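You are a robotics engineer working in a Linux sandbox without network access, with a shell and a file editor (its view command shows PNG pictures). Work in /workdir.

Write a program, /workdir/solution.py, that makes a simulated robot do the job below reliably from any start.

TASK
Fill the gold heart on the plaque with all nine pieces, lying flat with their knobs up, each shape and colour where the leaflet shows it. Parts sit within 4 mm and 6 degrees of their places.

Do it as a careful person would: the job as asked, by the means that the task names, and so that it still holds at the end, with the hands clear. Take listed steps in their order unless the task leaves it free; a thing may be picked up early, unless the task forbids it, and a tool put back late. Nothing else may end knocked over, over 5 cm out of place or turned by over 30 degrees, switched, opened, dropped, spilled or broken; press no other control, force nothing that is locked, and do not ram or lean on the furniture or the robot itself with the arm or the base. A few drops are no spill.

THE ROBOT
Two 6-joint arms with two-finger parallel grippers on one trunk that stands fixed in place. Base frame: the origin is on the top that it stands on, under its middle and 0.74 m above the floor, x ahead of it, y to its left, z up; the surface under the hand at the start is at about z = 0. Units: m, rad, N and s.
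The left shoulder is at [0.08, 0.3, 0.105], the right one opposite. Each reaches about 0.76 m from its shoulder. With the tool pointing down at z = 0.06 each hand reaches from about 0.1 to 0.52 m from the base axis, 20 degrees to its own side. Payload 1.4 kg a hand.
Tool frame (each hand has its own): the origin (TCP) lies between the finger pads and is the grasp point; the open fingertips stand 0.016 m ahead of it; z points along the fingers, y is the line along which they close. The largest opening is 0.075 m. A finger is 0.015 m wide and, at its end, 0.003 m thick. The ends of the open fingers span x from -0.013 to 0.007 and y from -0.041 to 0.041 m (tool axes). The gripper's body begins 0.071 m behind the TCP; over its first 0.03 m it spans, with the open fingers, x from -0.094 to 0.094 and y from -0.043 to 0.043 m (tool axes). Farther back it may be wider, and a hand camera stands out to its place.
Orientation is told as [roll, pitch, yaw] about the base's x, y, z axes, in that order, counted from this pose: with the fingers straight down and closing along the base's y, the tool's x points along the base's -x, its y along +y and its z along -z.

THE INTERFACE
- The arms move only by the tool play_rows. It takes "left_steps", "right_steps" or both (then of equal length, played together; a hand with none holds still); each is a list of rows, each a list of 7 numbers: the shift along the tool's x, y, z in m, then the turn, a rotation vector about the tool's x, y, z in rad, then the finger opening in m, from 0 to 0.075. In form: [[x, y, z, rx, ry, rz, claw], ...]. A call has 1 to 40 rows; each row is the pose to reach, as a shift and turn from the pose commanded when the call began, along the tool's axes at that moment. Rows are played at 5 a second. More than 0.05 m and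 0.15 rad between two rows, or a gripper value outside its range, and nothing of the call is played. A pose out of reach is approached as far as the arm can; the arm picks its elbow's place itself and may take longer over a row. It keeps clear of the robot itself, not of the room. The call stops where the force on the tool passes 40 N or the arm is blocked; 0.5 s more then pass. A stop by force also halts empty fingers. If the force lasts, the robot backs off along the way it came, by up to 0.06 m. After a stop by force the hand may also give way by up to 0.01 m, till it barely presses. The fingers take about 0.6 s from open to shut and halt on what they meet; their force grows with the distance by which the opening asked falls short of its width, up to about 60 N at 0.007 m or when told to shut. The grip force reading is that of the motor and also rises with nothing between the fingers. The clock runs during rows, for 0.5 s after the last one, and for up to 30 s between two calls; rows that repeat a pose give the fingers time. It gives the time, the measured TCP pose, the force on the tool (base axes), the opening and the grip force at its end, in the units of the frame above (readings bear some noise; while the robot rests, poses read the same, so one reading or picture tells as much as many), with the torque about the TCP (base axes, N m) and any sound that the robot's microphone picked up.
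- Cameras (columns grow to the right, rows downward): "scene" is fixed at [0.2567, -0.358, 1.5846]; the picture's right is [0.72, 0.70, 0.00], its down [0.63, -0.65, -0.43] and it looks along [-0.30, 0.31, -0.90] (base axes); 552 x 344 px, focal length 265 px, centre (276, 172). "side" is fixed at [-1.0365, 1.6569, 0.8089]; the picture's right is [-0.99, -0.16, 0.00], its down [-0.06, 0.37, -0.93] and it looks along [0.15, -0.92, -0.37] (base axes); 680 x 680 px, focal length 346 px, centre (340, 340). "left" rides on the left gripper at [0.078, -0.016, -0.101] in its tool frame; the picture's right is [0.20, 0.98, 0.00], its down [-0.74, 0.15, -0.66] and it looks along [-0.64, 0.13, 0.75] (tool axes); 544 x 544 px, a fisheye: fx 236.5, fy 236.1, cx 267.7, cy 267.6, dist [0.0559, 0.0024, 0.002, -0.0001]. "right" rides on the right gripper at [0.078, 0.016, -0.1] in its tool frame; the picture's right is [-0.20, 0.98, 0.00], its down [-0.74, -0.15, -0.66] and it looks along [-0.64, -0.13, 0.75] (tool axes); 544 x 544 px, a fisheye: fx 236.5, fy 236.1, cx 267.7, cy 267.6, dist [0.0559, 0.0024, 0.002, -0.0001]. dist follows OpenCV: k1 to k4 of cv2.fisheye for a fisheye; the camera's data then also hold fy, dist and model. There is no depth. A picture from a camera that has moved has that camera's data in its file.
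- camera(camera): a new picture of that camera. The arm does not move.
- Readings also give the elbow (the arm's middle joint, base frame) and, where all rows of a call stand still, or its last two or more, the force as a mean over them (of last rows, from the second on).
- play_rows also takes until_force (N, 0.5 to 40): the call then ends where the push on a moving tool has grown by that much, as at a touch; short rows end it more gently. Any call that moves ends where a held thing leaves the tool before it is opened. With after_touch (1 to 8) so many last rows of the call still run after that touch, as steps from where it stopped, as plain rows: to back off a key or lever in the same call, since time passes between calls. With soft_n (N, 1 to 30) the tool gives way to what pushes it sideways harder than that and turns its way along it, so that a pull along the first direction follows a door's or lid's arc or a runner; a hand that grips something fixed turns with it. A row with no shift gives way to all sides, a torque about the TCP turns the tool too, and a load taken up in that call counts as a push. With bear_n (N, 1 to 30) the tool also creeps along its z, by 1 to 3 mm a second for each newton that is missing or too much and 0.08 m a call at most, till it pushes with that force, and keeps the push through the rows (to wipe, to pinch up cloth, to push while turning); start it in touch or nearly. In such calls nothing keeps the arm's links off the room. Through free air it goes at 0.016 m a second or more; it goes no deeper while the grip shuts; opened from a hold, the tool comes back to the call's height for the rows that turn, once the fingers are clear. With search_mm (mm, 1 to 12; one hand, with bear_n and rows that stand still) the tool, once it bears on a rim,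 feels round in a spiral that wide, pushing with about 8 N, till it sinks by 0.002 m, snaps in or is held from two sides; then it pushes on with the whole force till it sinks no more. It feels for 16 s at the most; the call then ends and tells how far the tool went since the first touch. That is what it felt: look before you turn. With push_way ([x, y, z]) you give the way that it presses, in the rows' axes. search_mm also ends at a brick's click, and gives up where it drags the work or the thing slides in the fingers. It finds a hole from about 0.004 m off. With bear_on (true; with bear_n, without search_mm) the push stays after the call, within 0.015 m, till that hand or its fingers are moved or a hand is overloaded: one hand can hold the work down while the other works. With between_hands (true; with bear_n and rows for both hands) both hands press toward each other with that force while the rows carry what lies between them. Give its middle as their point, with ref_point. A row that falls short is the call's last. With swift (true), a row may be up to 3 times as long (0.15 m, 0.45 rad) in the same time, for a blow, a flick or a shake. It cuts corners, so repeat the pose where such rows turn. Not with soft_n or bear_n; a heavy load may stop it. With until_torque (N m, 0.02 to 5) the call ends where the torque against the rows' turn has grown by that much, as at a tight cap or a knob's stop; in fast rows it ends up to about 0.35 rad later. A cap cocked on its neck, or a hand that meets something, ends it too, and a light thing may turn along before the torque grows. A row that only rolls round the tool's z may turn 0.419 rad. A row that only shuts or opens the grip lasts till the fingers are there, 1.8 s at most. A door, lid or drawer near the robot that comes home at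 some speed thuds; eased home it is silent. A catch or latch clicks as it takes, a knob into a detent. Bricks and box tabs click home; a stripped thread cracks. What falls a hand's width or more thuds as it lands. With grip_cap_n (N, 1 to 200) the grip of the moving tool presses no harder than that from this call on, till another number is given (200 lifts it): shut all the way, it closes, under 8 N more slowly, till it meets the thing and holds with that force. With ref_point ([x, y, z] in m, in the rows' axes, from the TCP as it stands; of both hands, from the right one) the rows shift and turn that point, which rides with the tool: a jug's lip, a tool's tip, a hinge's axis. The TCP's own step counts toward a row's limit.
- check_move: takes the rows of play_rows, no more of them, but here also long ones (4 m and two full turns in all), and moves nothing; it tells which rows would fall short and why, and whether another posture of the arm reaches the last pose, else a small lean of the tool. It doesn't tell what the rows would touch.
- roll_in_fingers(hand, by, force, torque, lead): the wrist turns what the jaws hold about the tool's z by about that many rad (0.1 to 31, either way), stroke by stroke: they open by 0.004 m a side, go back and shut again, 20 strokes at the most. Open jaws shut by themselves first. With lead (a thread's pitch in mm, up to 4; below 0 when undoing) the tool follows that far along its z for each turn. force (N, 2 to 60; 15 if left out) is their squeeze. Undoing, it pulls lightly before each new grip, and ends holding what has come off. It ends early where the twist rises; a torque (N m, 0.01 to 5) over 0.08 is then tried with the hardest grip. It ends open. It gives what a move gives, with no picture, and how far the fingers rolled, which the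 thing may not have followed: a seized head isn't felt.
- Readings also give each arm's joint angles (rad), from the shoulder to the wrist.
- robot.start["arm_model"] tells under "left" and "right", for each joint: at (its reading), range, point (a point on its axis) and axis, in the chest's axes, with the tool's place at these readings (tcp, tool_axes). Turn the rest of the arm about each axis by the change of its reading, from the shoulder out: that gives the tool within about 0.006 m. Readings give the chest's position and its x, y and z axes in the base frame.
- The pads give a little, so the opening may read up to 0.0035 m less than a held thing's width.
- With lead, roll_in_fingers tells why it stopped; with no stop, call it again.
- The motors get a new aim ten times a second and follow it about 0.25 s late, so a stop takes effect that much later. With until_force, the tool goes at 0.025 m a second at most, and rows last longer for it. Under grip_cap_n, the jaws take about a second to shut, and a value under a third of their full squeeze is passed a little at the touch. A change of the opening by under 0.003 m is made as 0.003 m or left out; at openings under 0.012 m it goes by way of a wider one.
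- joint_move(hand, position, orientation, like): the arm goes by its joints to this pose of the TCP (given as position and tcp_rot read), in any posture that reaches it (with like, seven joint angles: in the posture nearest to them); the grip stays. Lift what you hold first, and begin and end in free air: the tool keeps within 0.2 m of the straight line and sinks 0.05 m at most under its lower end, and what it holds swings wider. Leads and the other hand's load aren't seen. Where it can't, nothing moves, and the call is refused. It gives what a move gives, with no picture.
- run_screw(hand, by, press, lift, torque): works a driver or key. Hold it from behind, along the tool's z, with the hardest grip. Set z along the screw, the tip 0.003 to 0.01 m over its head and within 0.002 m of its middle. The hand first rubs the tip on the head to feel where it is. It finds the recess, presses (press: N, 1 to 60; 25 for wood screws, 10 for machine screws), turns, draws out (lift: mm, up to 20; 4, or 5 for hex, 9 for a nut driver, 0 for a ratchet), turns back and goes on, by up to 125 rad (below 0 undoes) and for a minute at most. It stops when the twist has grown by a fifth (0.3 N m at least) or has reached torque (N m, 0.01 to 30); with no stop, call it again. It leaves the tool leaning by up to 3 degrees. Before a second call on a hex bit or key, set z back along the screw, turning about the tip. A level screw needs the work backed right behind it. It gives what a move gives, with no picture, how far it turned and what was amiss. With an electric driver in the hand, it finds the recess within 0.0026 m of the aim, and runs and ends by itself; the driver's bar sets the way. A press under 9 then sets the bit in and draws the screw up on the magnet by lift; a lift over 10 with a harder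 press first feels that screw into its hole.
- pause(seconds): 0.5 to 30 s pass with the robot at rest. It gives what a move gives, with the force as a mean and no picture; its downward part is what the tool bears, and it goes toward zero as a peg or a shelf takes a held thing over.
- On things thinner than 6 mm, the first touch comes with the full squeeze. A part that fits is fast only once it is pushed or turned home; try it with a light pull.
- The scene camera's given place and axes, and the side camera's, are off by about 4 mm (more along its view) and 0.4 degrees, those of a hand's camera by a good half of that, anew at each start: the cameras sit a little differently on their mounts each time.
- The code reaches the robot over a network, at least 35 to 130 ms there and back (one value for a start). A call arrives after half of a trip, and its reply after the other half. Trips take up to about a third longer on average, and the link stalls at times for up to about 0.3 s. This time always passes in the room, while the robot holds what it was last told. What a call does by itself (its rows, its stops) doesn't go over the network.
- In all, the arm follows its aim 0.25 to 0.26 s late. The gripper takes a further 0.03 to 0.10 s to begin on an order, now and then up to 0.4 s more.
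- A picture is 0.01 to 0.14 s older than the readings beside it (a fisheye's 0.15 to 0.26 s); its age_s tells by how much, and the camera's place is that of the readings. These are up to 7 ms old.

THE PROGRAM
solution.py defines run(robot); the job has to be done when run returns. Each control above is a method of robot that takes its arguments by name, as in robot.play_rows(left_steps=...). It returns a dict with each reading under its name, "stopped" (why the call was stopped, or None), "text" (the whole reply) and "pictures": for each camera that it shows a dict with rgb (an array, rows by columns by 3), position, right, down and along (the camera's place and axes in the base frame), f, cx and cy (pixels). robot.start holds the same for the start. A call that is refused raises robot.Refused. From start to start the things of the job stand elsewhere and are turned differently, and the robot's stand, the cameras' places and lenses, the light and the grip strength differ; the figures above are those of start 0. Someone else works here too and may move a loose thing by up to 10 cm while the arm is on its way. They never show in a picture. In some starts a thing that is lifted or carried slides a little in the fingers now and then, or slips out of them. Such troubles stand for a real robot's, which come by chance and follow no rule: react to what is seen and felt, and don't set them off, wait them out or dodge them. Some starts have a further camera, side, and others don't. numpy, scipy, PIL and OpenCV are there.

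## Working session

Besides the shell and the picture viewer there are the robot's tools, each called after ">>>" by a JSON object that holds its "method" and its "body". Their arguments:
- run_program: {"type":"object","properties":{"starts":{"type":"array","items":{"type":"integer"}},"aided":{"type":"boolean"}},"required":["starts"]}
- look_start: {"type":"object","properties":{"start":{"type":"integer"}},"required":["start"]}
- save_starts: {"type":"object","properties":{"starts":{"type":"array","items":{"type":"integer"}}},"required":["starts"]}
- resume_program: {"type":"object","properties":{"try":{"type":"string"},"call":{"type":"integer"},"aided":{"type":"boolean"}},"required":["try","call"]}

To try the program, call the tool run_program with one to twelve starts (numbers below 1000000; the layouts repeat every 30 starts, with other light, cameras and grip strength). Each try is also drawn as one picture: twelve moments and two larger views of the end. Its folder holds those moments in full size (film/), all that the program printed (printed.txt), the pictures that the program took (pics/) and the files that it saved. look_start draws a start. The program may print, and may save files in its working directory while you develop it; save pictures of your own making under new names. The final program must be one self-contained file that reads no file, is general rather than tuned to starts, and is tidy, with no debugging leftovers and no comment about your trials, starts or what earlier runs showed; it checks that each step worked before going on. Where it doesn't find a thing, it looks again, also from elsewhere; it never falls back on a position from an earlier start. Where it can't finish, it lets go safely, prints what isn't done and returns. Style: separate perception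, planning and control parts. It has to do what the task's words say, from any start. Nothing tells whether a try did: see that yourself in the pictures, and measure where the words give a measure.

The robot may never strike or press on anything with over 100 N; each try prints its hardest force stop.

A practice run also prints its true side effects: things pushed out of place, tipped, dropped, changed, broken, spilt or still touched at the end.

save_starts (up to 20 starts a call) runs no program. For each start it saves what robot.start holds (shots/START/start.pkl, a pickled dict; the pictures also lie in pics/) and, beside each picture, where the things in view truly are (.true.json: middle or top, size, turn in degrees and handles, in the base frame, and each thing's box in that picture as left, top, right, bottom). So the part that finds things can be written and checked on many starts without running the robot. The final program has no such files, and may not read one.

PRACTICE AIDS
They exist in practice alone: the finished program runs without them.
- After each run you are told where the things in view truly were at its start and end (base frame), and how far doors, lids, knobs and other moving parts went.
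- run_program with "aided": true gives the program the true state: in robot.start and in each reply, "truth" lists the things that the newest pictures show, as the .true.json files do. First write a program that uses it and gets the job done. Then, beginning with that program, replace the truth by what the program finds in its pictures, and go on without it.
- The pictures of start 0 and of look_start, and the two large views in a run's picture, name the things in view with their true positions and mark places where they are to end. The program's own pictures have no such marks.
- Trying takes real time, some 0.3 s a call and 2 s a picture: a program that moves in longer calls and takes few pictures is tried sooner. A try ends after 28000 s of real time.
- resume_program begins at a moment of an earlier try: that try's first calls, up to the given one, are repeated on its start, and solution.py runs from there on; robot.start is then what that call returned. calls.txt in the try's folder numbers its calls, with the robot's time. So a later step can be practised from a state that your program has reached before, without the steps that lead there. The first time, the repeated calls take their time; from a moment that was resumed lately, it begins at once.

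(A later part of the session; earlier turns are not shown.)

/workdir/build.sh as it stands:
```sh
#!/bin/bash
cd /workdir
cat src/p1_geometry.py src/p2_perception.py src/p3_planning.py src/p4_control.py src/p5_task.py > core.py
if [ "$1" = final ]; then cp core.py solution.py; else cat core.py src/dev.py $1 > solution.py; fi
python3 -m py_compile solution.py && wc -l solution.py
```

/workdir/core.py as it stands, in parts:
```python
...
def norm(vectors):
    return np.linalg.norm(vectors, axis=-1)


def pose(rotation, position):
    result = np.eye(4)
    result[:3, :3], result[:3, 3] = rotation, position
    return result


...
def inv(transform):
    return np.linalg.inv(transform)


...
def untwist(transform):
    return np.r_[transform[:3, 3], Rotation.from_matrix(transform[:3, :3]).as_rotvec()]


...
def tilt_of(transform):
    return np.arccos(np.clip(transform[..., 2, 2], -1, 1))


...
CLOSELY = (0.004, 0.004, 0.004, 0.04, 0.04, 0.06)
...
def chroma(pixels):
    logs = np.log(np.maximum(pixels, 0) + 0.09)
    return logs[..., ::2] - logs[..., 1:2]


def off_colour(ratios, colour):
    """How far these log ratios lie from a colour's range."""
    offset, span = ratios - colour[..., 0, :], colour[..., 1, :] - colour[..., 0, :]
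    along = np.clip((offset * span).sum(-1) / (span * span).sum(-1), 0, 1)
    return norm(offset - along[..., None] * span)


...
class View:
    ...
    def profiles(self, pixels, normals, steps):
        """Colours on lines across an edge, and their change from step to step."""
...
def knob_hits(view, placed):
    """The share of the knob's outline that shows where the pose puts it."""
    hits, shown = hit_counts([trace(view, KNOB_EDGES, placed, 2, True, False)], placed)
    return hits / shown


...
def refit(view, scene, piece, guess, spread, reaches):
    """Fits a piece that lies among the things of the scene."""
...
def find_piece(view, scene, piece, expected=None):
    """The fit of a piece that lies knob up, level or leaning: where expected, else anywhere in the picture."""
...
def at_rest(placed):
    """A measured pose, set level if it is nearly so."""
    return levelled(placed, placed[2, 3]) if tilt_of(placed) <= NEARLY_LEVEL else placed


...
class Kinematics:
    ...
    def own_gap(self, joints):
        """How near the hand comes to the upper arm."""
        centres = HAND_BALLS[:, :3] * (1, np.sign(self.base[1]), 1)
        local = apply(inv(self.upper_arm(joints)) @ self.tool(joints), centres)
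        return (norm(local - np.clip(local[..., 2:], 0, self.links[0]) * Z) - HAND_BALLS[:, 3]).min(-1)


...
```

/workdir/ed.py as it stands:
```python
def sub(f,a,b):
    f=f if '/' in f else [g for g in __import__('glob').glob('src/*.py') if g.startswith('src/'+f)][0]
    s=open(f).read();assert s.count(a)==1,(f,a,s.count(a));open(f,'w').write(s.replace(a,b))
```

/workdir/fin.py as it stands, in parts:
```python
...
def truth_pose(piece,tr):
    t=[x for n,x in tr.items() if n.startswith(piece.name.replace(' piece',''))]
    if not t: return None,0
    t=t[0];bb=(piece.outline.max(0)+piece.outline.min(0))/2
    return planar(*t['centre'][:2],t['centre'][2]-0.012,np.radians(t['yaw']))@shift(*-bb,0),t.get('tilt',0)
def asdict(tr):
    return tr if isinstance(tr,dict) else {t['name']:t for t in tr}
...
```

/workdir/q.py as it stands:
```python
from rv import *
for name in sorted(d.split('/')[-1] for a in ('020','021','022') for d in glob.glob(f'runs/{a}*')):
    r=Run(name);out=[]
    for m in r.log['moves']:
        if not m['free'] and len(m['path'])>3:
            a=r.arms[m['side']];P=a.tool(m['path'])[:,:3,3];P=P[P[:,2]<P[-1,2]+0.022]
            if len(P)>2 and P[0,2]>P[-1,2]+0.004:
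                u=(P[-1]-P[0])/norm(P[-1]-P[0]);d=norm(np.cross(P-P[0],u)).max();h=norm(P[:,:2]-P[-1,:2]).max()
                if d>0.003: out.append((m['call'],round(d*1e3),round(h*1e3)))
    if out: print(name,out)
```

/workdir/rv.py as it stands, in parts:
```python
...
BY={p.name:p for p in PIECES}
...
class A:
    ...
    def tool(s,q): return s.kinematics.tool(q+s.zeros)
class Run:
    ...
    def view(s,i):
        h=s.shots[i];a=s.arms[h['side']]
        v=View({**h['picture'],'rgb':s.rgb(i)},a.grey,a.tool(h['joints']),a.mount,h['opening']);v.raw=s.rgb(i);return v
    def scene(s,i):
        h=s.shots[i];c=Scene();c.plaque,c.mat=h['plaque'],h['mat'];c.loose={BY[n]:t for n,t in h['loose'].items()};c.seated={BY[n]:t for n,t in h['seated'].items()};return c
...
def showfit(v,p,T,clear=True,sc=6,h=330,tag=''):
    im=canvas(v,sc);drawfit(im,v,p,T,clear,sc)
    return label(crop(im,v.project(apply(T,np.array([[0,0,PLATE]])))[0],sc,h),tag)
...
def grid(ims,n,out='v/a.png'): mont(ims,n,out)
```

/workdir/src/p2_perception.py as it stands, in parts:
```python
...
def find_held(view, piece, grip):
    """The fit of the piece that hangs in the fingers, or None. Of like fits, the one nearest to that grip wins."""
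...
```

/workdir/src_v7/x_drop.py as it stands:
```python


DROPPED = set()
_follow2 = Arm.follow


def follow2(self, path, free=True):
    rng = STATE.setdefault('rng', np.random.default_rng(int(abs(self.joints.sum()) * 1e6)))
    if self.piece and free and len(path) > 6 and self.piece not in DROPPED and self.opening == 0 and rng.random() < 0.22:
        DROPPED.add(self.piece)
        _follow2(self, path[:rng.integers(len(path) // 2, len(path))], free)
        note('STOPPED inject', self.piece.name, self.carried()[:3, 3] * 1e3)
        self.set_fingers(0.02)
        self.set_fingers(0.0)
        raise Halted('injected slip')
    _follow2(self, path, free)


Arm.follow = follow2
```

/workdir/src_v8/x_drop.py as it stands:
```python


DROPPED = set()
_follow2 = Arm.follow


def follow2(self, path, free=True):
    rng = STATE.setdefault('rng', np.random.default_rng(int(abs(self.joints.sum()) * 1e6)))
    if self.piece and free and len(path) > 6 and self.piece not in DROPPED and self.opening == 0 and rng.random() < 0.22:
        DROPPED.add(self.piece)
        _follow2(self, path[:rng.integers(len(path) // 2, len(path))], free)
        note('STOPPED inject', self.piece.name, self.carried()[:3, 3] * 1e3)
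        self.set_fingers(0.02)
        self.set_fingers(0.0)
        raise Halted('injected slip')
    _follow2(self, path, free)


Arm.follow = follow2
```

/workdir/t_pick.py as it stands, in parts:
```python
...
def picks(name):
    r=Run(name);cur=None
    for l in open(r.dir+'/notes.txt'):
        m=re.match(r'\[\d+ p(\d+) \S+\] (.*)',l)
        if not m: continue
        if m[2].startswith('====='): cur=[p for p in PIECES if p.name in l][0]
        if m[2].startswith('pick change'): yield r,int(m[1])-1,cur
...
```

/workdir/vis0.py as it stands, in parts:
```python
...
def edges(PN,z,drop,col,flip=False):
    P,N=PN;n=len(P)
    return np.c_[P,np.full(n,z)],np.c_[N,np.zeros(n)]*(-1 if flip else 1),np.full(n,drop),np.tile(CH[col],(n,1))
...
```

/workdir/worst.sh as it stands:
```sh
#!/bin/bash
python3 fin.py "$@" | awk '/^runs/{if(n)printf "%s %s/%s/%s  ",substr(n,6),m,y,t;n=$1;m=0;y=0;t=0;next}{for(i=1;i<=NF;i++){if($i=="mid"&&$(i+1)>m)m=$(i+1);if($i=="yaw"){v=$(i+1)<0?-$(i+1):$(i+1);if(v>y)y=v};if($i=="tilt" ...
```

>>> {"method": "run_program", "body": {"starts": [137,140,141,142,143,144,145,146,147,148,149,130], "aided": true}}

```text
start 137: the program ran to its end; ended at 653 s after 309 calls; force stops 0; side effects: none; picture: runs/023_start137/film.png
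truly, at the start (base frame, m): heart plaque middle [0.435, -0.011, 0.019], turned 178.0 degrees; teal square piece middle [0.202, 0.282, 0.021], turned -177.0 degrees; orange long piece middle [0.481, -0.268, 0.021], turned -13.0 degrees; purple slanted piece middle [0.437, 0.351, 0.021], turned -66.0 degrees; yellow triangle piece middle [0.222, -0.21, 0.021], turned 107.0 degrees; red quarter piece middle [0.357, -0.192, 0.021], turned 66.0 degrees; pink quarter piece middle [0.221, 0.17, 0.021], turned 109.0 degrees; blue quarter piece middle [0.474, 0.179, 0.021], turned -39.0 degrees; green wedge piece middle [0.373, 0.143, 0.021], turned 120.0 degrees; pink wedge piece middle [0.503, -0.169, 0.021], turned -137.0 degrees; cardboard base middle [0.32, 0.486, 0.005], turned 106.0 degrees; heart mosaic project board middle [0.375, -0.011, 0.005], turned -89.0 degrees; heart mosaic leaflet middle [0.669, -0.006, 0.133], turned -90.0 degrees
truly, at the end (base frame, m): heart plaque middle [0.435, -0.011, 0.019], turned 178.0 degrees; teal square piece middle [0.436, 0.031, 0.034], turned -92.0 degrees; orange long piece middle [0.402, -0.019, 0.034], turned -180.0 degrees; purple slanted piece middle [0.453, -0.02, 0.034], turned 180.0 degrees; yellow triangle piece middle [0.486, -0.005, 0.034], turned 179.0 degrees; red quarter piece middle [0.468, -0.062, 0.034], turned 179.0 degrees; pink quarter piece middle [0.493, -0.039, 0.034], turned 179.0 degrees; blue quarter piece middle [0.376, -0.035, 0.034], turned 178.0 degrees; green wedge piece middle [0.385, -0.06, 0.034], turned 179.0 degrees; pink wedge piece middle [0.419, -0.06, 0.034], turned 179.0 degrees; cardboard base middle [0.32, 0.486, 0.005], turned 106.0 degrees; heart mosaic project board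 middle [0.375, -0.011, 0.005], turned -89.0 degrees
[142 p55 326s] NOT CONFIRMED yellow triangle
All nine pieces lie in the heart.

start 140: the program ran to its end; ended at 539 s after 255 calls; force stops 0; side effects: none; picture: runs/023_start140/film.png
truly, at the start (base frame, m): heart plaque middle [0.339, 0.094, 0.019], turned -90.0 degrees; teal square piece middle [0.246, 0.426, 0.021], turned -13.0 degrees; orange long piece middle [0.375, -0.257, 0.021], turned 101.0 degrees; purple slanted piece middle [0.365, 0.377, 0.021], turned -28.0 degrees; yellow triangle piece middle [0.285, -0.094, 0.021], turned -146.0 degrees; red quarter piece middle [0.501, 0.072, 0.021], turned 113.0 degrees; pink quarter piece middle [0.209, 0.31, 0.02], turned 87.0 degrees; blue quarter piece middle [0.51, 0.196, 0.021], turned -45.0 degrees; green wedge piece middle [0.389, 0.249, 0.021], turned 133.0 degrees; pink wedge piece middle [0.495, -0.117, 0.021], turned -174.0 degrees; heart mosaic project board middle [0.384, 0.094, 0.005], turned -90.0 degrees; cardboard base middle [0.387, 0.586, 0.005], turned 105.0 degrees; heart mosaic leaflet middle [0.669, 0.094, 0.133], turned -90.0 degrees; desk caddy project board middle [0.372, 0.094, -0.28], turned -90.0 degrees
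truly, at the end (base frame, m): heart plaque middle [0.339, 0.094, 0.019], turned -90.0 degrees; teal square piece middle [0.297, 0.094, 0.034], turned -90.0 degrees; orange long piece middle [0.347, 0.061, 0.034], turned -90.0 degrees; purple slanted piece middle [0.347, 0.111, 0.034], turned -90.0 degrees; yellow triangle piece middle [0.331, 0.144, 0.034], turned -90.0 degrees; red quarter piece middle [0.388, 0.128, 0.034], turned -91.0 degrees; pink quarter piece middle [0.364, 0.151, 0.034], turned -90.0 degrees; blue quarter piece middle [0.364, 0.036, 0.034], turned -92.0 degrees; green wedge piece middle [0.39, 0.041, 0.034], turned -91.0 degrees; pink wedge piece middle [0.389, 0.079, 0.034], turned -90.0 degrees; cardboard base middle [0.387, 0.586, 0.005], turned 105.0 degrees; heart mosaic project board middle [0.384, 0.094, 0.005], turned -90.0 degrees
All nine pieces lie in the heart.

start 141: the program ran to its end; ended at 588 s after 274 calls; force stops 0; side effects: none; picture: runs/023_start141/film.png
truly, at the start (base frame, m): heart plaque middle [0.339, 0.044, 0.019], turned -90.0 degrees; teal square piece middle [0.218, 0.278, 0.021], turned -16.0 degrees; orange long piece middle [0.338, -0.277, 0.021], turned 156.0 degrees; purple slanted piece middle [0.418, 0.426, 0.022], turned 162.0 degrees; yellow triangle piece middle [0.252, -0.167, 0.021], turned 107.0 degrees; red quarter piece middle [0.528, -0.04, 0.021], turned 90.0 degrees; pink quarter piece middle [0.296, 0.418, 0.021], turned 86.0 degrees; blue quarter piece middle [0.502, 0.204, 0.021], turned -96.0 degrees; green wedge piece middle [0.421, 0.257, 0.021], turned 129.0 degrees; pink wedge piece middle [0.34, -0.169, 0.021], turned -120.0 degrees; cardboard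 base middle [0.342, 0.519, 0.005], turned 90.0 degrees; heart mosaic project board middle [0.384, 0.044, 0.005], turned -90.0 degrees; green paper tube middle [0.372, -0.256, -0.244], turned -90.0 degrees; heart mosaic leaflet middle [0.674, 0.041, 0.133], turned -89.0 degrees; purple paper tube middle [0.372, -0.146, -0.244], turned -90.0 degrees
truly, at the end (base frame, m): heart plaque middle [0.339, 0.044, 0.019], turned -90.0 degrees; teal square piece middle [0.297, 0.044, 0.034], turned -90.0 degrees; orange long piece middle [0.347, 0.011, 0.034], turned -90.0 degrees; purple slanted piece middle [0.348, 0.061, 0.034], turned 90.0 degrees; yellow triangle piece middle [0.33, 0.094, 0.034], turned -90.0 degrees; red quarter piece middle [0.388, 0.078, 0.034], turned -91.0 degrees; pink quarter piece middle [0.364, 0.101, 0.034], turned -90.0 degrees; blue quarter piece middle [0.365, -0.014, 0.034], turned -91.0 degrees; green wedge piece middle [0.389, -0.007, 0.034], turned -91.0 degrees; pink wedge piece middle [0.389, 0.029, 0.034], turned -90.0 degrees; cardboard base middle [0.342, 0.52, 0.005], turned 90.0 degrees; heart mosaic project board middle [0.384, 0.044, 0.005], turned -90.0 degrees
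All nine pieces lie in the heart.

start 142: the program ran to its end; ended at 565 s after 263 calls; force stops 0; side effects: none; picture: runs/023_start142/film.png
truly, at the start (base frame, m): heart plaque middle [0.289, -0.056, 0.019], turned -90.0 degrees; teal square piece middle [0.296, 0.261, 0.021], turned -70.0 degrees; orange long piece middle [0.437, -0.39, 0.021], turned -179.0 degrees; purple slanted piece middle [0.421, 0.252, 0.021], turned -143.0 degrees; yellow triangle piece middle [0.219, -0.358, 0.021], turned 42.0 degrees; red quarter piece middle [0.439, -0.035, 0.021], turned 84.0 degrees; pink quarter piece middle [0.18, 0.114, 0.021], turned 125.0 degrees; blue quarter piece middle [0.449, 0.069, 0.021], turned 76.0 degrees; green wedge piece middle [0.354, 0.16, 0.021], turned 111.0 degrees; pink wedge piece middle [0.431, -0.207, 0.021], turned 40.0 degrees; cardboard base middle [0.267, 0.438, 0.005], turned 80.0 degrees; heart mosaic project board middle [0.334, -0.056, 0.005], turned -90.0 degrees; heart mosaic leaflet middle [0.619, -0.039, 0.133], turned -90.0 degrees
truly, at the end (base frame, m): heart plaque middle [0.289, -0.056, 0.019], turned -90.0 degrees; teal square piece middle [0.247, -0.056, 0.034], turned -180.0 degrees; orange long piece middle [0.297, -0.089, 0.034], turned -90.0 degrees; purple slanted piece middle [0.298, -0.039, 0.034], turned 90.0 degrees; yellow triangle piece middle [0.281, -0.005, 0.034], turned -90.0 degrees; red quarter piece middle [0.338, -0.021, 0.034], turned -89.0 degrees; pink quarter piece middle [0.315, 0.002, 0.034], turned -89.0 degrees; blue quarter piece middle [0.314, -0.113, 0.034], turned -90.0 degrees; green wedge piece middle [0.341, -0.106, 0.034], turned -90.0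 degrees; pink wedge piece middle [0.34, -0.071, 0.034], turned -90.0 degrees; cardboard base middle [0.267, 0.438, 0.005], turned 80.0 degrees; heart mosaic project board middle [0.334, -0.056, 0.005], turned -90.0 degrees; red tape gun middle [0.351, 0.738, 0.029], turned 10.0 degrees
[152 p56 328s] SETBACK the red quarter needs another grasp
All nine pieces lie in the heart.

start 143: the program ran to its end; ended at 520 s after 255 calls; force stops 0; side effects: none; picture: runs/023_start143/film.png
truly, at the start (base frame, m): heart plaque middle [0.339, -0.006, 0.019], turned -90.0 degrees; teal square piece middle [0.271, 0.354, 0.021], turned 178.0 degrees; orange long piece middle [0.465, -0.258, 0.021], turned -90.0 degrees; purple slanted piece middle [0.403, 0.368, 0.021], turned -60.0 degrees; yellow triangle piece middle [0.28, -0.276, 0.021], turned -54.0 degrees; red quarter piece middle [0.36, -0.184, 0.021], turned 1.0 degrees; pink quarter piece middle [0.259, 0.26, 0.021], turned -91.0 degrees; blue quarter piece middle [0.504, -0.062, 0.021], turned -1.0 degrees; green wedge piece middle [0.492, 0.148, 0.021], turned 62.0 degrees; pink wedge piece middle [0.501, 0.082, 0.021], turned 79.0 degrees; cardboard base middle [0.283, 0.502, 0.005], turned 96.0 degrees; heart mosaic project board middle [0.384, -0.006, 0.005], turned -90.0 degrees; heart mosaic leaflet middle [0.673, 0.004, 0.133], turned -91.0 degrees
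truly, at the end (base frame, m): heart plaque middle [0.339, -0.006, 0.019], turned -90.0 degrees; teal square piece middle [0.297, -0.006, 0.034], turned 90.0 degrees; orange long piece middle [0.348, -0.039, 0.034], turned -89.0 degrees; purple slanted piece middle [0.348, 0.011, 0.034], turned -89.0 degrees; yellow triangle piece middle [0.33, 0.044, 0.034], turned -89.0 degrees; red quarter piece middle [0.389, 0.029, 0.034], turned -90.0 degrees; pink quarter piece middle [0.364, 0.052, 0.034], turned -89.0 degrees; blue quarter piece middle [0.365, -0.064, 0.034], turned -91.0 degrees; green wedge piece middle [0.389, -0.058, 0.034], turned -91.0 degrees; pink wedge piece middle [0.389, -0.021, 0.034], turned -90.0 degrees; cardboard base middle [0.283, 0.502, 0.005], turned 96.0 degrees; heart mosaic project board middle [0.384, -0.006, 0.005], turned -90.0 degrees
All nine pieces lie in the heart.

start 144: the program ran to its end; ended at 553 s after 265 calls; force stops 0; side effects: none; picture: runs/023_start144/film.png
truly, at the start (base frame, m): heart plaque middle [0.339, 0.094, 0.019], turned -90.0 degrees; teal square piece middle [0.267, 0.438, 0.021], turned -80.0 degrees; orange long piece middle [0.346, -0.201, 0.021], turned 153.0 degrees; purple slanted piece middle [0.46, 0.465, 0.021], turned -117.0 degrees; yellow triangle piece middle [0.247, -0.182, 0.021], turned 33.0 degrees; red quarter piece middle [0.511, 0.034, 0.021], turned 62.0 degrees; pink quarter piece middle [0.248, 0.28, 0.021], turned -13.0 degrees; blue quarter piece middle [0.505, 0.296, 0.021], turned 0.0 degrees; green wedge piece middle [0.375, 0.247, 0.021], turned 161.0 degrees; pink wedge piece middle [0.359, -0.087, 0.021], turned 158.0 degrees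; heart mosaic project board middle [0.384, 0.094, 0.005], turned -90.0 degrees; cardboard base middle [0.264, 0.586, 0.005], turned 92.0 degrees; heart mosaic leaflet middle [0.676, 0.072, 0.133], turned -91.0 degrees
truly, at the end (base frame, m): heart plaque middle [0.339, 0.094, 0.019], turned -90.0 degrees; teal square piece middle [0.297, 0.094, 0.034], turned -180.0 degrees; orange long piece middle [0.347, 0.061, 0.034], turned -90.0 degrees; purple slanted piece middle [0.347, 0.111, 0.034], turned 90.0 degrees; yellow triangle piece middle [0.33, 0.144, 0.034], turned -90.0 degrees; red quarter piece middle [0.389, 0.129, 0.034], turned -88.0 degrees; pink quarter piece middle [0.364, 0.151, 0.034], turned -89.0 degrees; blue quarter piece middle [0.364, 0.036, 0.034], turned -91.0 degrees; green wedge piece middle [0.39, 0.043, 0.034], turned -91.0 degrees; pink wedge piece middle [0.389, 0.079, 0.034], turned -90.0 degrees; cardboard base middle [0.264, 0.586, 0.005], turned 92.0 degrees; heart mosaic project board middle [0.384, 0.094, 0.005], turned -90.0 degrees
All nine pieces lie in the heart.

start 145: the program ran to its end; ended at 549 s after 273 calls; force stops 0; side effects: none; picture: runs/023_start145/film.png
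truly, at the start (base frame, m): heart plaque middle [0.339, 0.094, 0.019], turned -90.0 degrees; teal square piece middle [0.312, 0.437, 0.021], turned 98.0 degrees; orange long piece middle [0.379, -0.255, 0.021], turned -20.0 degrees; purple slanted piece middle [0.467, 0.385, 0.021], turned -17.0 degrees; yellow triangle piece middle [0.218, -0.063, 0.021], turned -108.0 degrees; red quarter piece middle [0.39, -0.088, 0.021], turned -60.0 degrees; pink quarter piece middle [0.266, 0.292, 0.021], turned 133.0 degrees; blue quarter piece middle [0.508, 0.234, 0.021], turned 68.0 degrees; green wedge piece middle [0.395, 0.277, 0.021], turned -90.0 degrees; pink wedge piece middle [0.512, 0.081, 0.021], turned 115.0 degrees; heart mosaic project board middle [0.384, 0.094, 0.005], turned -90.0 degrees; cardboard base middle [0.448, 0.593, 0.005], turned 107.0 degrees; heart mosaic leaflet middle [0.673, 0.106, 0.133], turned -90.0 degrees
truly, at the end (base frame, m): heart plaque middle [0.339, 0.094, 0.019], turned -90.0 degrees; teal square piece middle [0.297, 0.094, 0.034], turned 0.0 degrees; orange long piece middle [0.347, 0.061, 0.034], turned -90.0 degrees; purple slanted piece middle [0.348, 0.111, 0.034], turned -89.0 degrees; yellow triangle piece middle [0.331, 0.144, 0.034], turned -89.0 degrees; red quarter piece middle [0.389, 0.128, 0.034], turned -89.0 degrees; pink quarter piece middle [0.364, 0.152, 0.034], turned -89.0 degrees; blue quarter piece middle [0.364, 0.036, 0.034], turned -91.0 degrees; green wedge piece middle [0.388, 0.043, 0.034], turned -91.0 degrees; pink wedge piece middle [0.389, 0.079, 0.034], turned -89.0 degrees; cardboard base middle [0.448, 0.593, 0.005], turned 107.0 degrees; heart mosaic project board middle [0.384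, 0.094, 0.005], turned -90.0 degrees
All nine pieces lie in the heart.

start 146: the program ran to its end; ended at 544 s after 277 calls; force stops 0; side effects: none; picture: runs/023_start146/film.png
truly, at the start (base frame, m): heart plaque middle [0.366, 0.156, 0.019], turned -6.0 degrees; teal square piece middle [0.212, 0.506, 0.021], turned -173.0 degrees; orange long piece middle [0.354, -0.22, 0.021], turned -59.0 degrees; purple slanted piece middle [0.405, 0.529, 0.02], turned 0.0 degrees; yellow triangle piece middle [0.182, 0.109, 0.021], turned -29.0 degrees; red quarter piece middle [0.34, -0.038, 0.021], turned -60.0 degrees; pink quarter piece middle [0.193, 0.333, 0.021], turned 152.0 degrees; blue quarter piece middle [0.462, 0.349, 0.021], turned 125.0 degrees; green wedge piece middle [0.378, 0.308, 0.021], turned -179.0 degrees; pink wedge piece middle [0.437, -0.04, 0.021], turned -155.0 degrees; heart mosaic project board middle [0.334, 0.144, 0.005], turned -90.0 degrees; heart mosaic leaflet middle [0.618, 0.122, 0.133], turned -90.0 degrees; cardboard base middle [0.361, 0.641, 0.005], turned 92.0 degrees; desk caddy project board middle [0.322, 0.144, -0.28], turned -90.0 degrees
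truly, at the end (base frame, m): heart plaque middle [0.366, 0.156, 0.019], turned -6.0 degrees; teal square piece middle [0.362, 0.114, 0.034], turned 84.0 degrees; orange long piece middle [0.4, 0.161, 0.034], turned -6.0 degrees; purple slanted piece middle [0.35, 0.166, 0.034], turned -6.0 degrees; yellow triangle piece middle [0.315, 0.152, 0.034], turned -6.0 degrees; red quarter piece middle [0.338, 0.208, 0.034], turned -6.0 degrees; pink quarter piece middle [0.312, 0.186, 0.034], turned -6.0 degrees; blue quarter piece middle [0.426, 0.175, 0.034], turned -6.0 degrees; green wedge piece middle [0.421, 0.199, 0.034], turned -6.0 degrees; pink wedge piece middle [0.387, 0.205, 0.034], turned -6.0 degrees; heart mosaic project board middle [0.334, 0.144, 0.005], turned -90.0 degrees; cardboard base middle [0.361, 0.641, 0.005], turned 92.0 degrees; heart mosaic leaflet middle [0.618, 0.122, 0.133], turned -90.0 degrees
[67 p26 160s] SETBACK the orange long piece needs another grasp
All nine pieces lie in the heart.

start 147: the program ran to its end; ended at 587 s after 294 calls; force stops 0; side effects: none; picture: runs/023_start147/film.png
truly, at the start (base frame, m): heart plaque middle [0.339, 0.094, 0.019], turned -90.0 degrees; teal square piece middle [0.297, 0.461, 0.021], turned -53.0 degrees; orange long piece middle [0.355, -0.285, 0.022], turned -6.0 degrees; purple slanted piece middle [0.418, 0.47, 0.021], turned -65.0 degrees; yellow triangle piece middle [0.27, -0.129, 0.021], turned 118.0 degrees; red quarter piece middle [0.377, -0.128, 0.021], turned -93.0 degrees; pink quarter piece middle [0.264, 0.296, 0.021], turned -118.0 degrees; blue quarter piece middle [0.496, 0.267, 0.021], turned 41.0 degrees; green wedge piece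 middle [0.528, 0.055, 0.021], turned 148.0 degrees; pink wedge piece middle [0.49, -0.062, 0.021], turned 41.0 degrees; heart mosaic project board middle [0.384, 0.094, 0.005], turned -90.0 degrees; heart mosaic leaflet middle [0.672, 0.162, 0.133], turned -90.0 degrees; cardboard base middle [0.321, 0.594, 0.005], turned 98.0 degrees; desk caddy project board middle [0.372, 0.094, -0.28], turned -90.0 degrees
truly, at the end (base frame, m): heart plaque middle [0.339, 0.094, 0.019], turned -90.0 degrees; teal square piece middle [0.297, 0.094, 0.034], turned -90.0 degrees; orange long piece middle [0.347, 0.061, 0.034], turned -90.0 degrees; purple slanted piece middle [0.347, 0.111, 0.034], turned -90.0 degrees; yellow triangle piece middle [0.331, 0.144, 0.034], turned -90.0 degrees; red quarter piece middle [0.388, 0.128, 0.034], turned -91.0 degrees; pink quarter piece middle [0.364, 0.151, 0.034], turned -90.0 degrees; blue quarter piece middle [0.364, 0.036, 0.034], turned -91.0 degrees; green wedge piece middle [0.39, 0.042, 0.034], turned -90.0 degrees; pink wedge piece middle [0.389, 0.079, 0.034], turned -90.0 degrees; cardboard base middle [0.321, 0.594, 0.005], turned 98.0 degrees; heart mosaic project board middle [0.384, 0.094, 0.005], turned -90.0 degrees; heart mosaic leaflet middle [0.672, 0.162, 0.133], turned -90.0 degrees
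[139 p53 290s] SETBACK the fingers do not get round the knob of the pink quarter
All nine pieces lie in the heart.

start 148: the program ran to its end; ended at 542 s after 278 calls; force stops 0; side effects: none; picture: runs/023_start148/film.png
truly, at the start (base frame, m): heart plaque middle [0.289, 0.044, 0.019], turned -90.0 degrees; teal square piece middle [0.259, 0.344, 0.021], turned -70.0 degrees; orange long piece middle [0.476, -0.261, 0.021], turned -128.0 degrees; purple slanted piece middle [0.433, 0.341, 0.021], turned 136.0 degrees; yellow triangle piece middle [0.171, -0.139, 0.021], turned -132.0 degrees; red quarter piece middle [0.463, -0.054, 0.021], turned -133.0 degrees; pink quarter piece middle [0.223, 0.229, 0.021], turned 19.0 degrees; blue quarter piece middle [0.448, 0.168, 0.021], turned -113.0 degrees; green wedge piece middle [0.439, 0.245, 0.021], turned -18.0 degrees; pink wedge piece middle [0.481, 0.063, 0.021], turned -16.0 degrees; cardboard base middle [0.406, 0.531, 0.005], turned 85.0 degrees; heart mosaic project board middle [0.334, 0.044, 0.005], turned -90.0 degrees; heart mosaic leaflet middle [0.619, 0.044, 0.133], turned -90.0 degrees
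truly, at the end (base frame, m): heart plaque middle [0.289, 0.044, 0.019], turned -90.0 degrees; teal square piece middle [0.247, 0.044, 0.034], turned 180.0 degrees; orange long piece middle [0.297, 0.011, 0.034], turned -90.0 degrees; purple slanted piece middle [0.298, 0.061, 0.034], turned 90.0 degrees; yellow triangle piece middle [0.28, 0.094, 0.034], turned -90.0 degrees; red quarter piece middle [0.339, 0.078, 0.034], turned -91.0 degrees; pink quarter piece middle [0.314, 0.101, 0.034], turned -89.0 degrees; blue quarter piece middle [0.314, -0.015, 0.034], turned -93.0 degrees; green wedge piece middle [0.339, -0.009, 0.034], turned -91.0 degrees; pink wedge piece middle [0.339, 0.029, 0.034], turned -90.0 degrees; cardboard base middle [0.406, 0.531, 0.005], turned 85.0 degrees; heart mosaic project board middle [0.334, 0.044, 0.005], turned -90.0 degrees
[116 p45 246s] SETBACK the fingers do not get round the knob of the yellow triangle
All nine pieces lie in the heart.

start 149: the program ran to its end; ended at 562 s after 285 calls; force stops 0; side effects: none; picture: runs/023_start149/film.png
truly, at the start (base frame, m): heart plaque middle [0.289, 0.044, 0.019], turned -90.0 degrees; teal square piece middle [0.243, 0.43, 0.02], turned -39.0 degrees; orange long piece middle [0.438, -0.274, 0.021], turned 179.0 degrees; purple slanted piece middle [0.394, 0.379, 0.021], turned -105.0 degrees; yellow triangle piece middle [0.248, -0.103, 0.021], turned 108.0 degrees; red quarter piece middle [0.46, 0.077, 0.021], turned -145.0 degrees; pink quarter piece middle [0.184, 0.23, 0.021], turned 143.0 degrees; blue quarter piece middle [0.468, 0.169, 0.021], turned 107.0 degrees; green wedge piece middle [0.387, 0.193, 0.021], turned 50.0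 degrees; pink wedge piece middle [0.457, -0.033, 0.021], turned -171.0 degrees; heart mosaic project board middle [0.334, 0.044, 0.005], turned -90.0 degrees; cardboard base middle [0.243, 0.529, 0.005], turned 85.0 degrees; heart mosaic leaflet middle [0.619, 0.044, 0.133], turned -90.0 degrees
truly, at the end (base frame, m): heart plaque middle [0.289, 0.044, 0.019], turned -90.0 degrees; teal square piece middle [0.247, 0.044, 0.034], turned -180.0 degrees; orange long piece middle [0.297, 0.011, 0.034], turned -90.0 degrees; purple slanted piece middle [0.297, 0.061, 0.034], turned -90.0 degrees; yellow triangle piece middle [0.28, 0.094, 0.034], turned -90.0 degrees; red quarter piece middle [0.338, 0.079, 0.034], turned -90.0 degrees; pink quarter piece middle [0.313, 0.101, 0.034], turned -89.0 degrees; blue quarter piece middle [0.314, -0.015, 0.034], turned -92.0 degrees; green wedge piece middle [0.339, -0.008, 0.034], turned -90.0 degrees; pink wedge piece middle [0.339, 0.028, 0.034], turned -89.0 degrees; cardboard base middle [0.243, 0.529, 0.005], turned 85.0 degrees; heart mosaic project board middle [0.334, 0.044, 0.005], turned -90.0 degrees
All nine pieces lie in the heart.

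start 130: the program ran to its end; ended at 564 s after 284 calls; force stops 0; side effects: none; picture: runs/023_start130/film.png
truly, at the start (base frame, m): heart plaque middle [0.289, 0.094, 0.019], turned -90.0 degrees; teal square piece middle [0.247, 0.479, 0.02], turned -144.0 degrees; orange long piece middle [0.301, -0.213, 0.021], turned -148.0 degrees; purple slanted piece middle [0.376, 0.466, 0.021], turned 93.0 degrees; yellow triangle piece middle [0.157, -0.09, 0.019], turned -68.0 degrees; red quarter piece middle [0.467, 0.141, 0.021], turned -98.0 degrees; pink quarter piece middle [0.235, 0.323, 0.021], turned 73.0 degrees; blue quarter piece middle [0.445, 0.313, 0.021], turned -62.0 degrees; green wedge piece middle [0.349, 0.308, 0.021], turned 15.0 degrees; pink wedge piece middle [0.437, 0.009, 0.021], turned 122.0 degrees; heart mosaic project board middle [0.334, 0.094, 0.005], turned -90.0 degrees; heart mosaic leaflet middle [0.624, 0.094, 0.133], turned -91.0 degrees; cardboard base middle [0.229, 0.574, 0.005], turned 89.0 degrees; desk caddy project board middle [0.322, 0.094, -0.28], turned -90.0 degrees
truly, at the end (base frame, m): heart plaque middle [0.289, 0.094, 0.019], turned -90.0 degrees; teal square piece middle [0.247, 0.094, 0.034], turned 90.0 degrees; orange long piece middle [0.297, 0.061, 0.034], turned -90.0 degrees; purple slanted piece middle [0.298, 0.111, 0.034], turned 91.0 degrees; yellow triangle piece middle [0.281, 0.144, 0.034], turned -90.0 degrees; red quarter piece middle [0.339, 0.128, 0.034], turned -88.0 degrees; pink quarter piece middle [0.314, 0.151, 0.034], turned -90.0 degrees; blue quarter piece middle [0.315, 0.035, 0.034], turned -91.0 degrees; green wedge piece middle [0.34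, 0.042, 0.034], turned -90.0 degrees; pink wedge piece middle [0.339, 0.079, 0.034], turned -90.0 degrees; cardboard base middle [0.229, 0.574, 0.005], turned 89.0 degrees; heart mosaic project board middle [0.334, 0.094, 0.005], turned -90.0 degrees; heart mosaic leaflet middle [0.624, 0.094, 0.133], turned -91.0 degrees
All nine pieces lie in the heart.
```

```bash
cd /workdir && rm -rf src_v9 && cp -r src src_v9; ./worst.sh 023; for s in 147 148; do grep -B4 -A3 SETBACK runs/023_start$s/notes.txt | cut -c1-120; done; grep -B14 "NOT CONF" runs/023_start137/notes.txt | head -2 | cut -c1-120;  grep -A20 "===== yellow" runs/023_start137/notes.txt | grep -v held | sed -n 6,14p | cut -c1-120; python3 q.py | grep 023; sed -i "s/('020','021','022')/('023',)/" q.py; python3 q.py
```

```text
023_start130 2.3/2.0/0  023_start137 3.1/2.0/0  023_start140 2.3/2/0  023_start141 2.3/1/0  023_start142 2.2/1.0/0  023_start143 2.3/1.0/0  023_start144 2.3/2.0/0  023_start145 2.3/1.0/0  023_start146 2.9/0/0  023_start147 2.3/1/0  023_start148 2.4/3/0  023_start149 3.0/2/0
[135 p51 281s]       flat yellow triangle 0.97 0.88 [ 0.8  0.2  0.3  2.5  9.7 -6.8] 0.54
[135 p51 281s] ===== pink quarter left spot None cost 0.22
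[137 p52 285s] pick change [-2.4 -2.4 -4.4  0.   0.   7.1] 1.0 1.0
[139 p53 290s] 0.0 0.0
[139 p53 290s] SETBACK the fingers do not get round the knob of the pink quarter
[142 p54 294s] ===== pink quarter left spot None cost 0.17
[144 p55 300s] pick change [ 1.9  0.6  1.7  0.   0.  -3.8] 1.0 1.0
[146 p56 305s] grasp miss [ 0.1  0.6 -1.1] 1.0 0.74
[110 p42 238s] grasp miss [ 2.7 -0.4 -9.2] 0.98 0.66
[112 p43 241s] grasp miss [ 2.6 -0.6 -9.1] 0.98 0.66
[114 p44 243s] grasp miss [ 2.  -0.6 -8.1] 0.95 0.65
[116 p45 246s] grasp miss [ 1.8 -0.5 -8.2] 0.94 0.62
[116 p45 246s] SETBACK the fingers do not get round the knob of the yellow triangle
[119 p46 251s] ===== yellow triangle right spot None cost 3.04
[121 p47 255s] pick change [ -2.1  -0.5  -2.7   0.    0.  -10.2] 0.96 0.82
[123 p48 259s] grasp miss [-2.6  0.2 -1. ] 0.92 0.68
[136 p52 316s]       flat purple slanted piece 0.94 0.82 [  1.    0.4   1.  -11.1   3.2   3.3] 1.56
[136 p52 316s]       flat yellow triangle 0.94 0.67 [ -2.2   3.5   0.8   6.3  -5.1 -40.7] 1.12
[118 p46 278s] dipped [ -8.    1.2   6.1  11.1 156.    2.4]
[119 p46 280s] dipped [ -7.6   1.9   2.   15.3 148.5   3.1]
[120 p46 283s] pushed [ -1.2   2.3   2.1   6.1 174.2  -8.5]
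[121 p46 289s] levelled [-2.9  2.4  2.  11.7 25.2 -2.3]
[122 p47 289s] down [ 0.6  3.3  3.  30.1 -1.7 -0.3] 4.04
[129 p49 299s]       flat teal square 0.95 0.92 [ -0.3  -0.4   0.1 -14.5   7.7   3.8] 0.57
[129 p49 299s]       flat orange long piece 0.99 0.93 [ 0.  -0.6  0.4 -2.6  0.1 -1.7] 0.47
[129 p49 299s]       flat purple slanted piece 0.94 0.86 [ 0.3  0.8  0.3 -3.  10.1 -4.8] 0.58
[129 p49 299s]       flat yellow triangle 0.92 0.7 [ -2.8   3.5   0.5  -6.9   8.5 -27.2] 0.64
023_start130 [(122, 4, 7), (188, 3, 3), (214, 5, 4)]
023_start141 [(54, 5, 4)]
023_start143 [(56, 4, 3)]
023_start144 [(172, 4, 3), (196, 3, 4)]
023_start147 [(194, 4, 5)]
023_start149 [(121, 4, 3)]
```

```bash
cd /workdir && cat > q.py <<'E'
from rv import *
import fin
def tr(r,i,p):
    t=fin.asdict(r.shots[i]['truth']);x=[x for n,x in t.items() if n.startswith(p.name.replace(' piece',''))]
    return x and (np.array(x[0]['centre'])*1e3,x[0]['yaw'],x[0].get('tilt'))
ims=[]
r=Run('023_start148');p=BY['yt']
for i in (40,41,44,47):
    v=r.view(i);T=r.shots[i+1]['loose'].get(p.name)
    if T is None: T=r.shots[i]['loose'][p.name]
    print(i,tr(r,i,p),T[:3,3]*1e3,np.degrees(tilt_of(T)),v.tool[:3,3]*1e3,np.degrees(r.shots[i]['joints']))
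    ims.append(showfit(v,p,T,sc=4,h=220,tag=f'{i}'))
a=r.arms['right'];k=a.kinematics
for m in r.log['moves']:
    if 107<=m['call']<=116: print(m['call'],'end-goal',np.degrees(m['end']-m['path'][-1]),'own',(k.own_gap(m['end'])*1e3).round(),'goal',a.tool(m['path'][-1])[:3,3]*1e3)
r=Run('023_start147');print([tr(r,i,BY['pq']) for i in (51,52)])
grid(ims,4)
E
python3 q.py; grep -B7 SETBACK runs/023_start148/notes.txt | head -3 | cut -c1-120
```

```text
40 (array([ 171., -139.,   21.]), -132.0, 0) [ 167.1 -139.9    0.2] 0.0 [ 160.8 -143.1   79.3] [ 54.1 -17.2 114.7  72.7   3.1  32.7]
41 (array([ 171., -139.,   21.]), -132.0, 0) [ 169.8 -139.5   -1.1] 0.0 [ 164.1 -141.7   35.1] [ 53.4 -13.5 122.4  61.7   2.7  32. ]
44 (array([ 171., -138.,   21.]), -132.0, 0) [ 169.5 -139.5   -0.9] 0.0 [ 165.  -141.3   34.5] [ 52.6 -12.4 121.8  62.    1.9  31.3]
47 (array([ 171., -138.,   21.]), -132.0, 0) [ 159.  -141.5   10.5] 0.0 [ 159.1 -141.1   39.3] [ 57.3 -14.1 121.9  61.2  -0.7   5.9]
107 end-goal [-0.1 -0.2  0.2 -0.3  0.2 -0.2] own 79.0 goal [ 159.7 -142.7   79.5]
109 end-goal [-0.1 -0.8 -1.2  2.2 -0.1 -0.2] own 69.0 goal [ 165.  -140.6   27.7]
111 end-goal [-0.1 -1.7 -1.4  3.4 -0.7 -0.2] own 69.0 goal [ 168.1 -139.5   23.5]
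113 end-goal [ 0.  -2.  -1.8  4.5 -0.7 -0.2] own 70.0 goal [ 169.9 -138.2   20.2]
115 end-goal [ 0.  -2.5 -2.   5.4 -0.9 -0.1] own 70.0 goal [ 172.  -136.5   18.2]
[(array([264., 296.,  21.]), -118.0, 0), (array([355., 279.,  21.]), -103.0, 0)]
[105 p40 224s]       flat purple slanted piece 0.97 0.96 [ 1.3 -0.6  0.5  4.  -0.6 -5.5] 0.7
[105 p40 224s] ===== yellow triangle right spot None cost 1.06
[108 p41 233s] pick change [ -5.2   2.5 -13.    0.    0.   -2. ] 0.94 0.89
```

View /workdir/v/a.png

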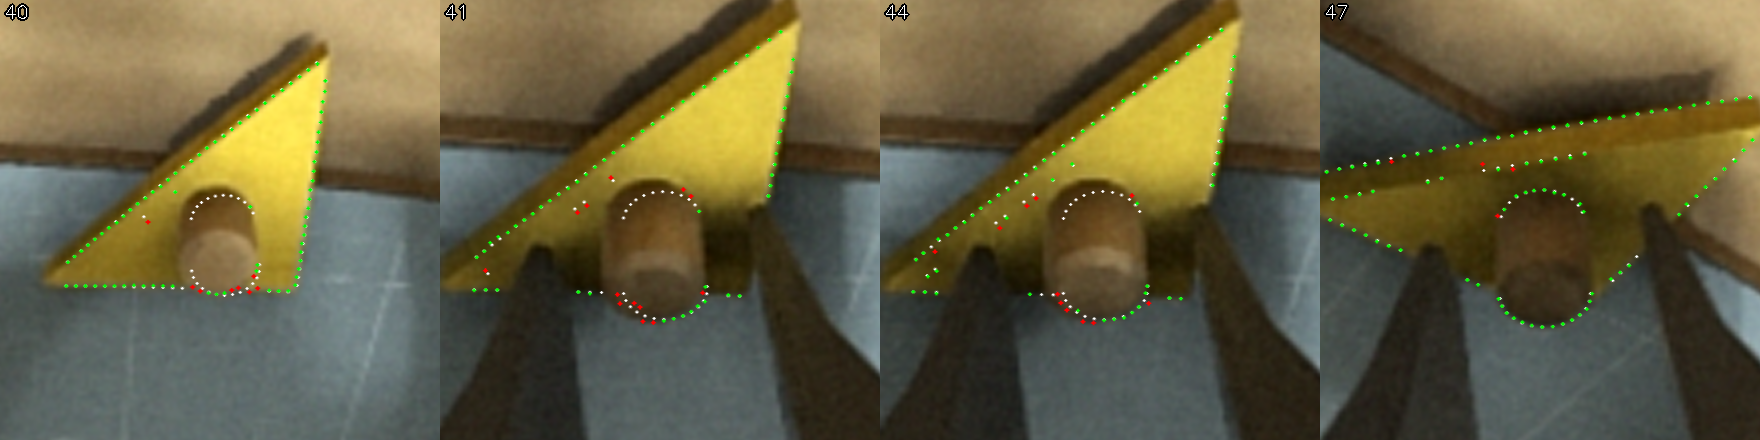

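```bash
cd /workdir && cat > t_pick2.py <<'E'
# first and close view of each pick: height against the truth, agreement of the two
from t_pick import *
from multiprocessing import Pool
def job(name):
    R=[]
    for r,i,p in picks(name):
        h=r.shots[i];T,tl=truth_pose(p,asdict(h['truth']))
        if T is None or tl>3: continue
        v=r.view(i);sc=r.scene(i);f=find_piece(v,sc,p,sc.loose[p])
        if not f: print(name,i,p.name,'MISS');continue
        row=[np.degrees(tilt_of(f.pose)),(f.pose[2,3]-T[2,3])*1e3,f.quality,knob_hits(v,f.pose)]
        h2=r.shots[i+1];T2,_=truth_pose(p,asdict(h2['truth']))
        if h2['opening']<0.04 and T2 is not None and norm(T2[:2,3]-T[:2,3])<0.002:
            v=r.view(i+1);g=refit(v,r.scene(i+1),p,at_rest(f.pose),CLOSELY,(8,5,3,2))
            row+=[np.degrees(tilt_of(g.pose)),(g.pose[2,3]-T[2,3])*1e3,g.quality,knob_hits(v,g.pose),(g.pose[2,3]-f.pose[2,3])*1e3]
        else: row+=[np.nan]*5
        if row[0]>3.4 or abs(row[1])>7 or abs(row[8])>4 or row[6]<0.6: print(name,i,p.name,np.array(row)*[1,1,100,100,1,1,100,100,1])
        R.append(row)
    return R
if __name__=='__main__':
    names=sorted(sum([[d.split('/')[-1] for d in glob.glob(f'runs/{a}*')] for a in sys.argv[1:]],[]))
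    R=np.array(sum(Pool(2).map(job,names),[]))*[1,1,100,100,1,1,100,100,1]
    print(len(R),'tilt dz q knob | tilt dz q knob ddz');print(np.nanmean(R,0));print(np.nanstd(R,0))
E
export OMP_NUM_THREADS=1 OPENBLAS_NUM_THREADS=1; time python3 t_pick2.py 021 022 023
python3 - <<'E'
from ed import sub
sub('p2', """        return grid, colours[:, 1:-11], change
""", """        return grid, colours[:, 1:-11], colours[:, 11:-1], change
""")
sub('p2', '''"""Colours on lines across an edge, and their change from step to step."""''','''"""Lines across an edge: their pixels, the colours before and after each step, and the change at it."""''')
sub('p2', """    grid, inner, change = view.profiles(pixels, normals, steps)
""", """    grid, inner, outer, change = view.profiles(pixels, normals, steps)
""")
sub('p2', """        _, inner, change = view.profiles(pixels, normals, steps)
""", """        _, inner, _, change = view.profiles(pixels, normals, steps)
""")
sub('p2', """    alike = np.exp(-0.5 * (off_colour(chroma(inner), edges.colour[index, None]) / 0.12) ** 2)
""", """    alike, beyond = np.exp(-0.5 * (off_colour(chroma(np.array([inner, outer])), edges.colour[index, None]) / 0.12) ** 2)
""")
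sub('p2', """    into_shade = np.where(""", """    merit *= 1 - 0.9 * beyond * (first & clear)[:, None]
    into_shade = np.where(""")
E
./build.sh;  python3 t_pick2.py 021 022 023
```

```text
021_start100 88 pink wedge [ 0.8  8.9 94.6 46.2  0.9  1.9 84.9 61.5 -7. ]
022_start125 39 yellow triangle [ 0.5  4.3 78.1 84.6  0.8 -0.5 73.8 46.2 -4.8]
022_start132 38 yellow triangle [ 0.8 -8.7 89.5 53.8  0.8  0.3 95.2 92.3  9. ]
021_start70 51 yellow triangle [ 0.8 -2.3 89.2 42.3  1.4  2.4 79.7 46.2  4.7]
021_start70 88 pink wedge [ 0.2  6.7 92.9 50.   1.5  1.7 80.8 76.9 -5. ]
022_start122 26 orange long piece [ 0.8  7.  95.7 46.2  nan  nan  nan  nan  nan]
022_start122 27 orange long piece [  1.1   8.2  94.5  76.9   1.    7.4  95.  100.   -0.8]
022_start122 45 yellow triangle [ 1.9  7.2 94.1 30.8  0.7  5.2 95.7 46.2 -2. ]
022_start123 39 yellow triangle [ 0.5 -4.9 91.8 42.3  1.4  2.7 97.8 57.7  7.6]
023_start143 39 yellow triangle [ 0.8  3.6 88.3 69.2  0.9 -0.8 85.7 84.6 -4.3]
023_start147 41 yellow triangle [  1.3   0.8  96.7  65.4   1.1   5.4  93.6 100.    4.5]
023_start147 86 pink wedge [ 1.4  8.8 93.7 84.6  0.8  4.6 80.5 76.9 -4.2]
023_start148 40 yellow triangle [  0.8  -8.8  94.4  26.9   0.5 -10.1  98.1  30.8  -1.3]
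348 tilt dz q knob | tilt dz q knob ddz
[ 0.7  0.4 96.1 90.2  0.7  0.3 97.  86.7 -0.1]
[ 0.5  2.2  4.8 13.4  0.5  2.   5.  12.9  1.3]
1770 solution.py
021_start94 21 orange long piece [ 3.4 -1.3 96.8 92.3  1.9 -1.6 97.9 80.8 -0.2]
022_start122 26 orange long piece [ 0.8  7.  95.7 46.2  nan  nan  nan  nan  nan]
022_start122 27 orange long piece [  1.1   8.2  94.5  76.9   1.    7.4  95.  100.   -0.8]
348 tilt dz q knob | tilt dz q knob ddz
[ 0.7  0.5 96.1 90.5  0.7  0.4 97.  86.6 -0.1]
[ 0.5  2.   4.9 12.4  0.5  1.9  5.2 12.9  1.1]
real	1m4.405s
user	1m46.756s
sys	0m3.946s
```

```bash
cd /workdir && export OMP_NUM_THREADS=1 OPENBLAS_NUM_THREADS=1; cat > t_held2.py <<'E'
# held pieces: fit from the grip known before, compared between versions
import sys,importlib
from rv import *
exec(open(sys.argv[1]).read())
R=[]
for name in sorted(d.split('/')[-1] for d in glob.glob('runs/023*')):
    r=Run(name)
    for i,h in enumerate(r.shots[:-1]):
        if h['piece'] and not r.shots[i-1]['piece']:
            p=BY[h['piece']];v=r.view(i);f=find_held(v,p,h['grip'])
            R.append([np.nan]*8 if not f else [*(untwist(inv(v.tool@h['grip'])@f.pose)*1e3),f.quality*100,knob_hits(v,f.pose)*100])
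R=np.array(R);print(len(R),np.isnan(R[:,0]).sum(),np.nanmean(R,0),np.nanstd(R,0),np.nanmax(np.abs(R),0))
E
sed -i 's/^exec(open(sys.argv\[1\]).read())/import rv;exec(open(sys.argv[1]).read(),vars(core));View=rv.View=core.View;find_held=core.find_held;knob_hits=core.knob_hits/' t_held2.py; python3 t_held2.py src_v9/p2_perception.py & python3 t_held2.py src/p2_perception.py > q2.txt; wait; cat q2.txt; python3 t_tilt.py 018_start10 2>&1 | tail -1 | cut -c1-200; sed -i 's/rng.random() < 0.22/rng.random() < 0.16/' src/x_drop.py; ./build.sh src/x_drop.py
```

```text
119 0 [ 0.   0.   0.1 -1.3 -1.2  1.3 98.4 85.5] [ 0.8  1.   0.5  6.7  6.3 12.7  3.7 18.3] [  2.7   2.9   2.3  42.1  28.7  53.  100.  100. ]
119 0 [ 0.  -0.   0.1 -1.2 -1.2  1.3 98.4 85.4] [ 0.8  1.   0.5  6.4  6.3 12.6  3.6 18.3] [  2.7   2.9   2.3  36.2  28.7  53.2 100.  100. ]
338 miss 7 >5: 1 >3.4: 2 tilted 22 91.88743114471436
1789 solution.py
```

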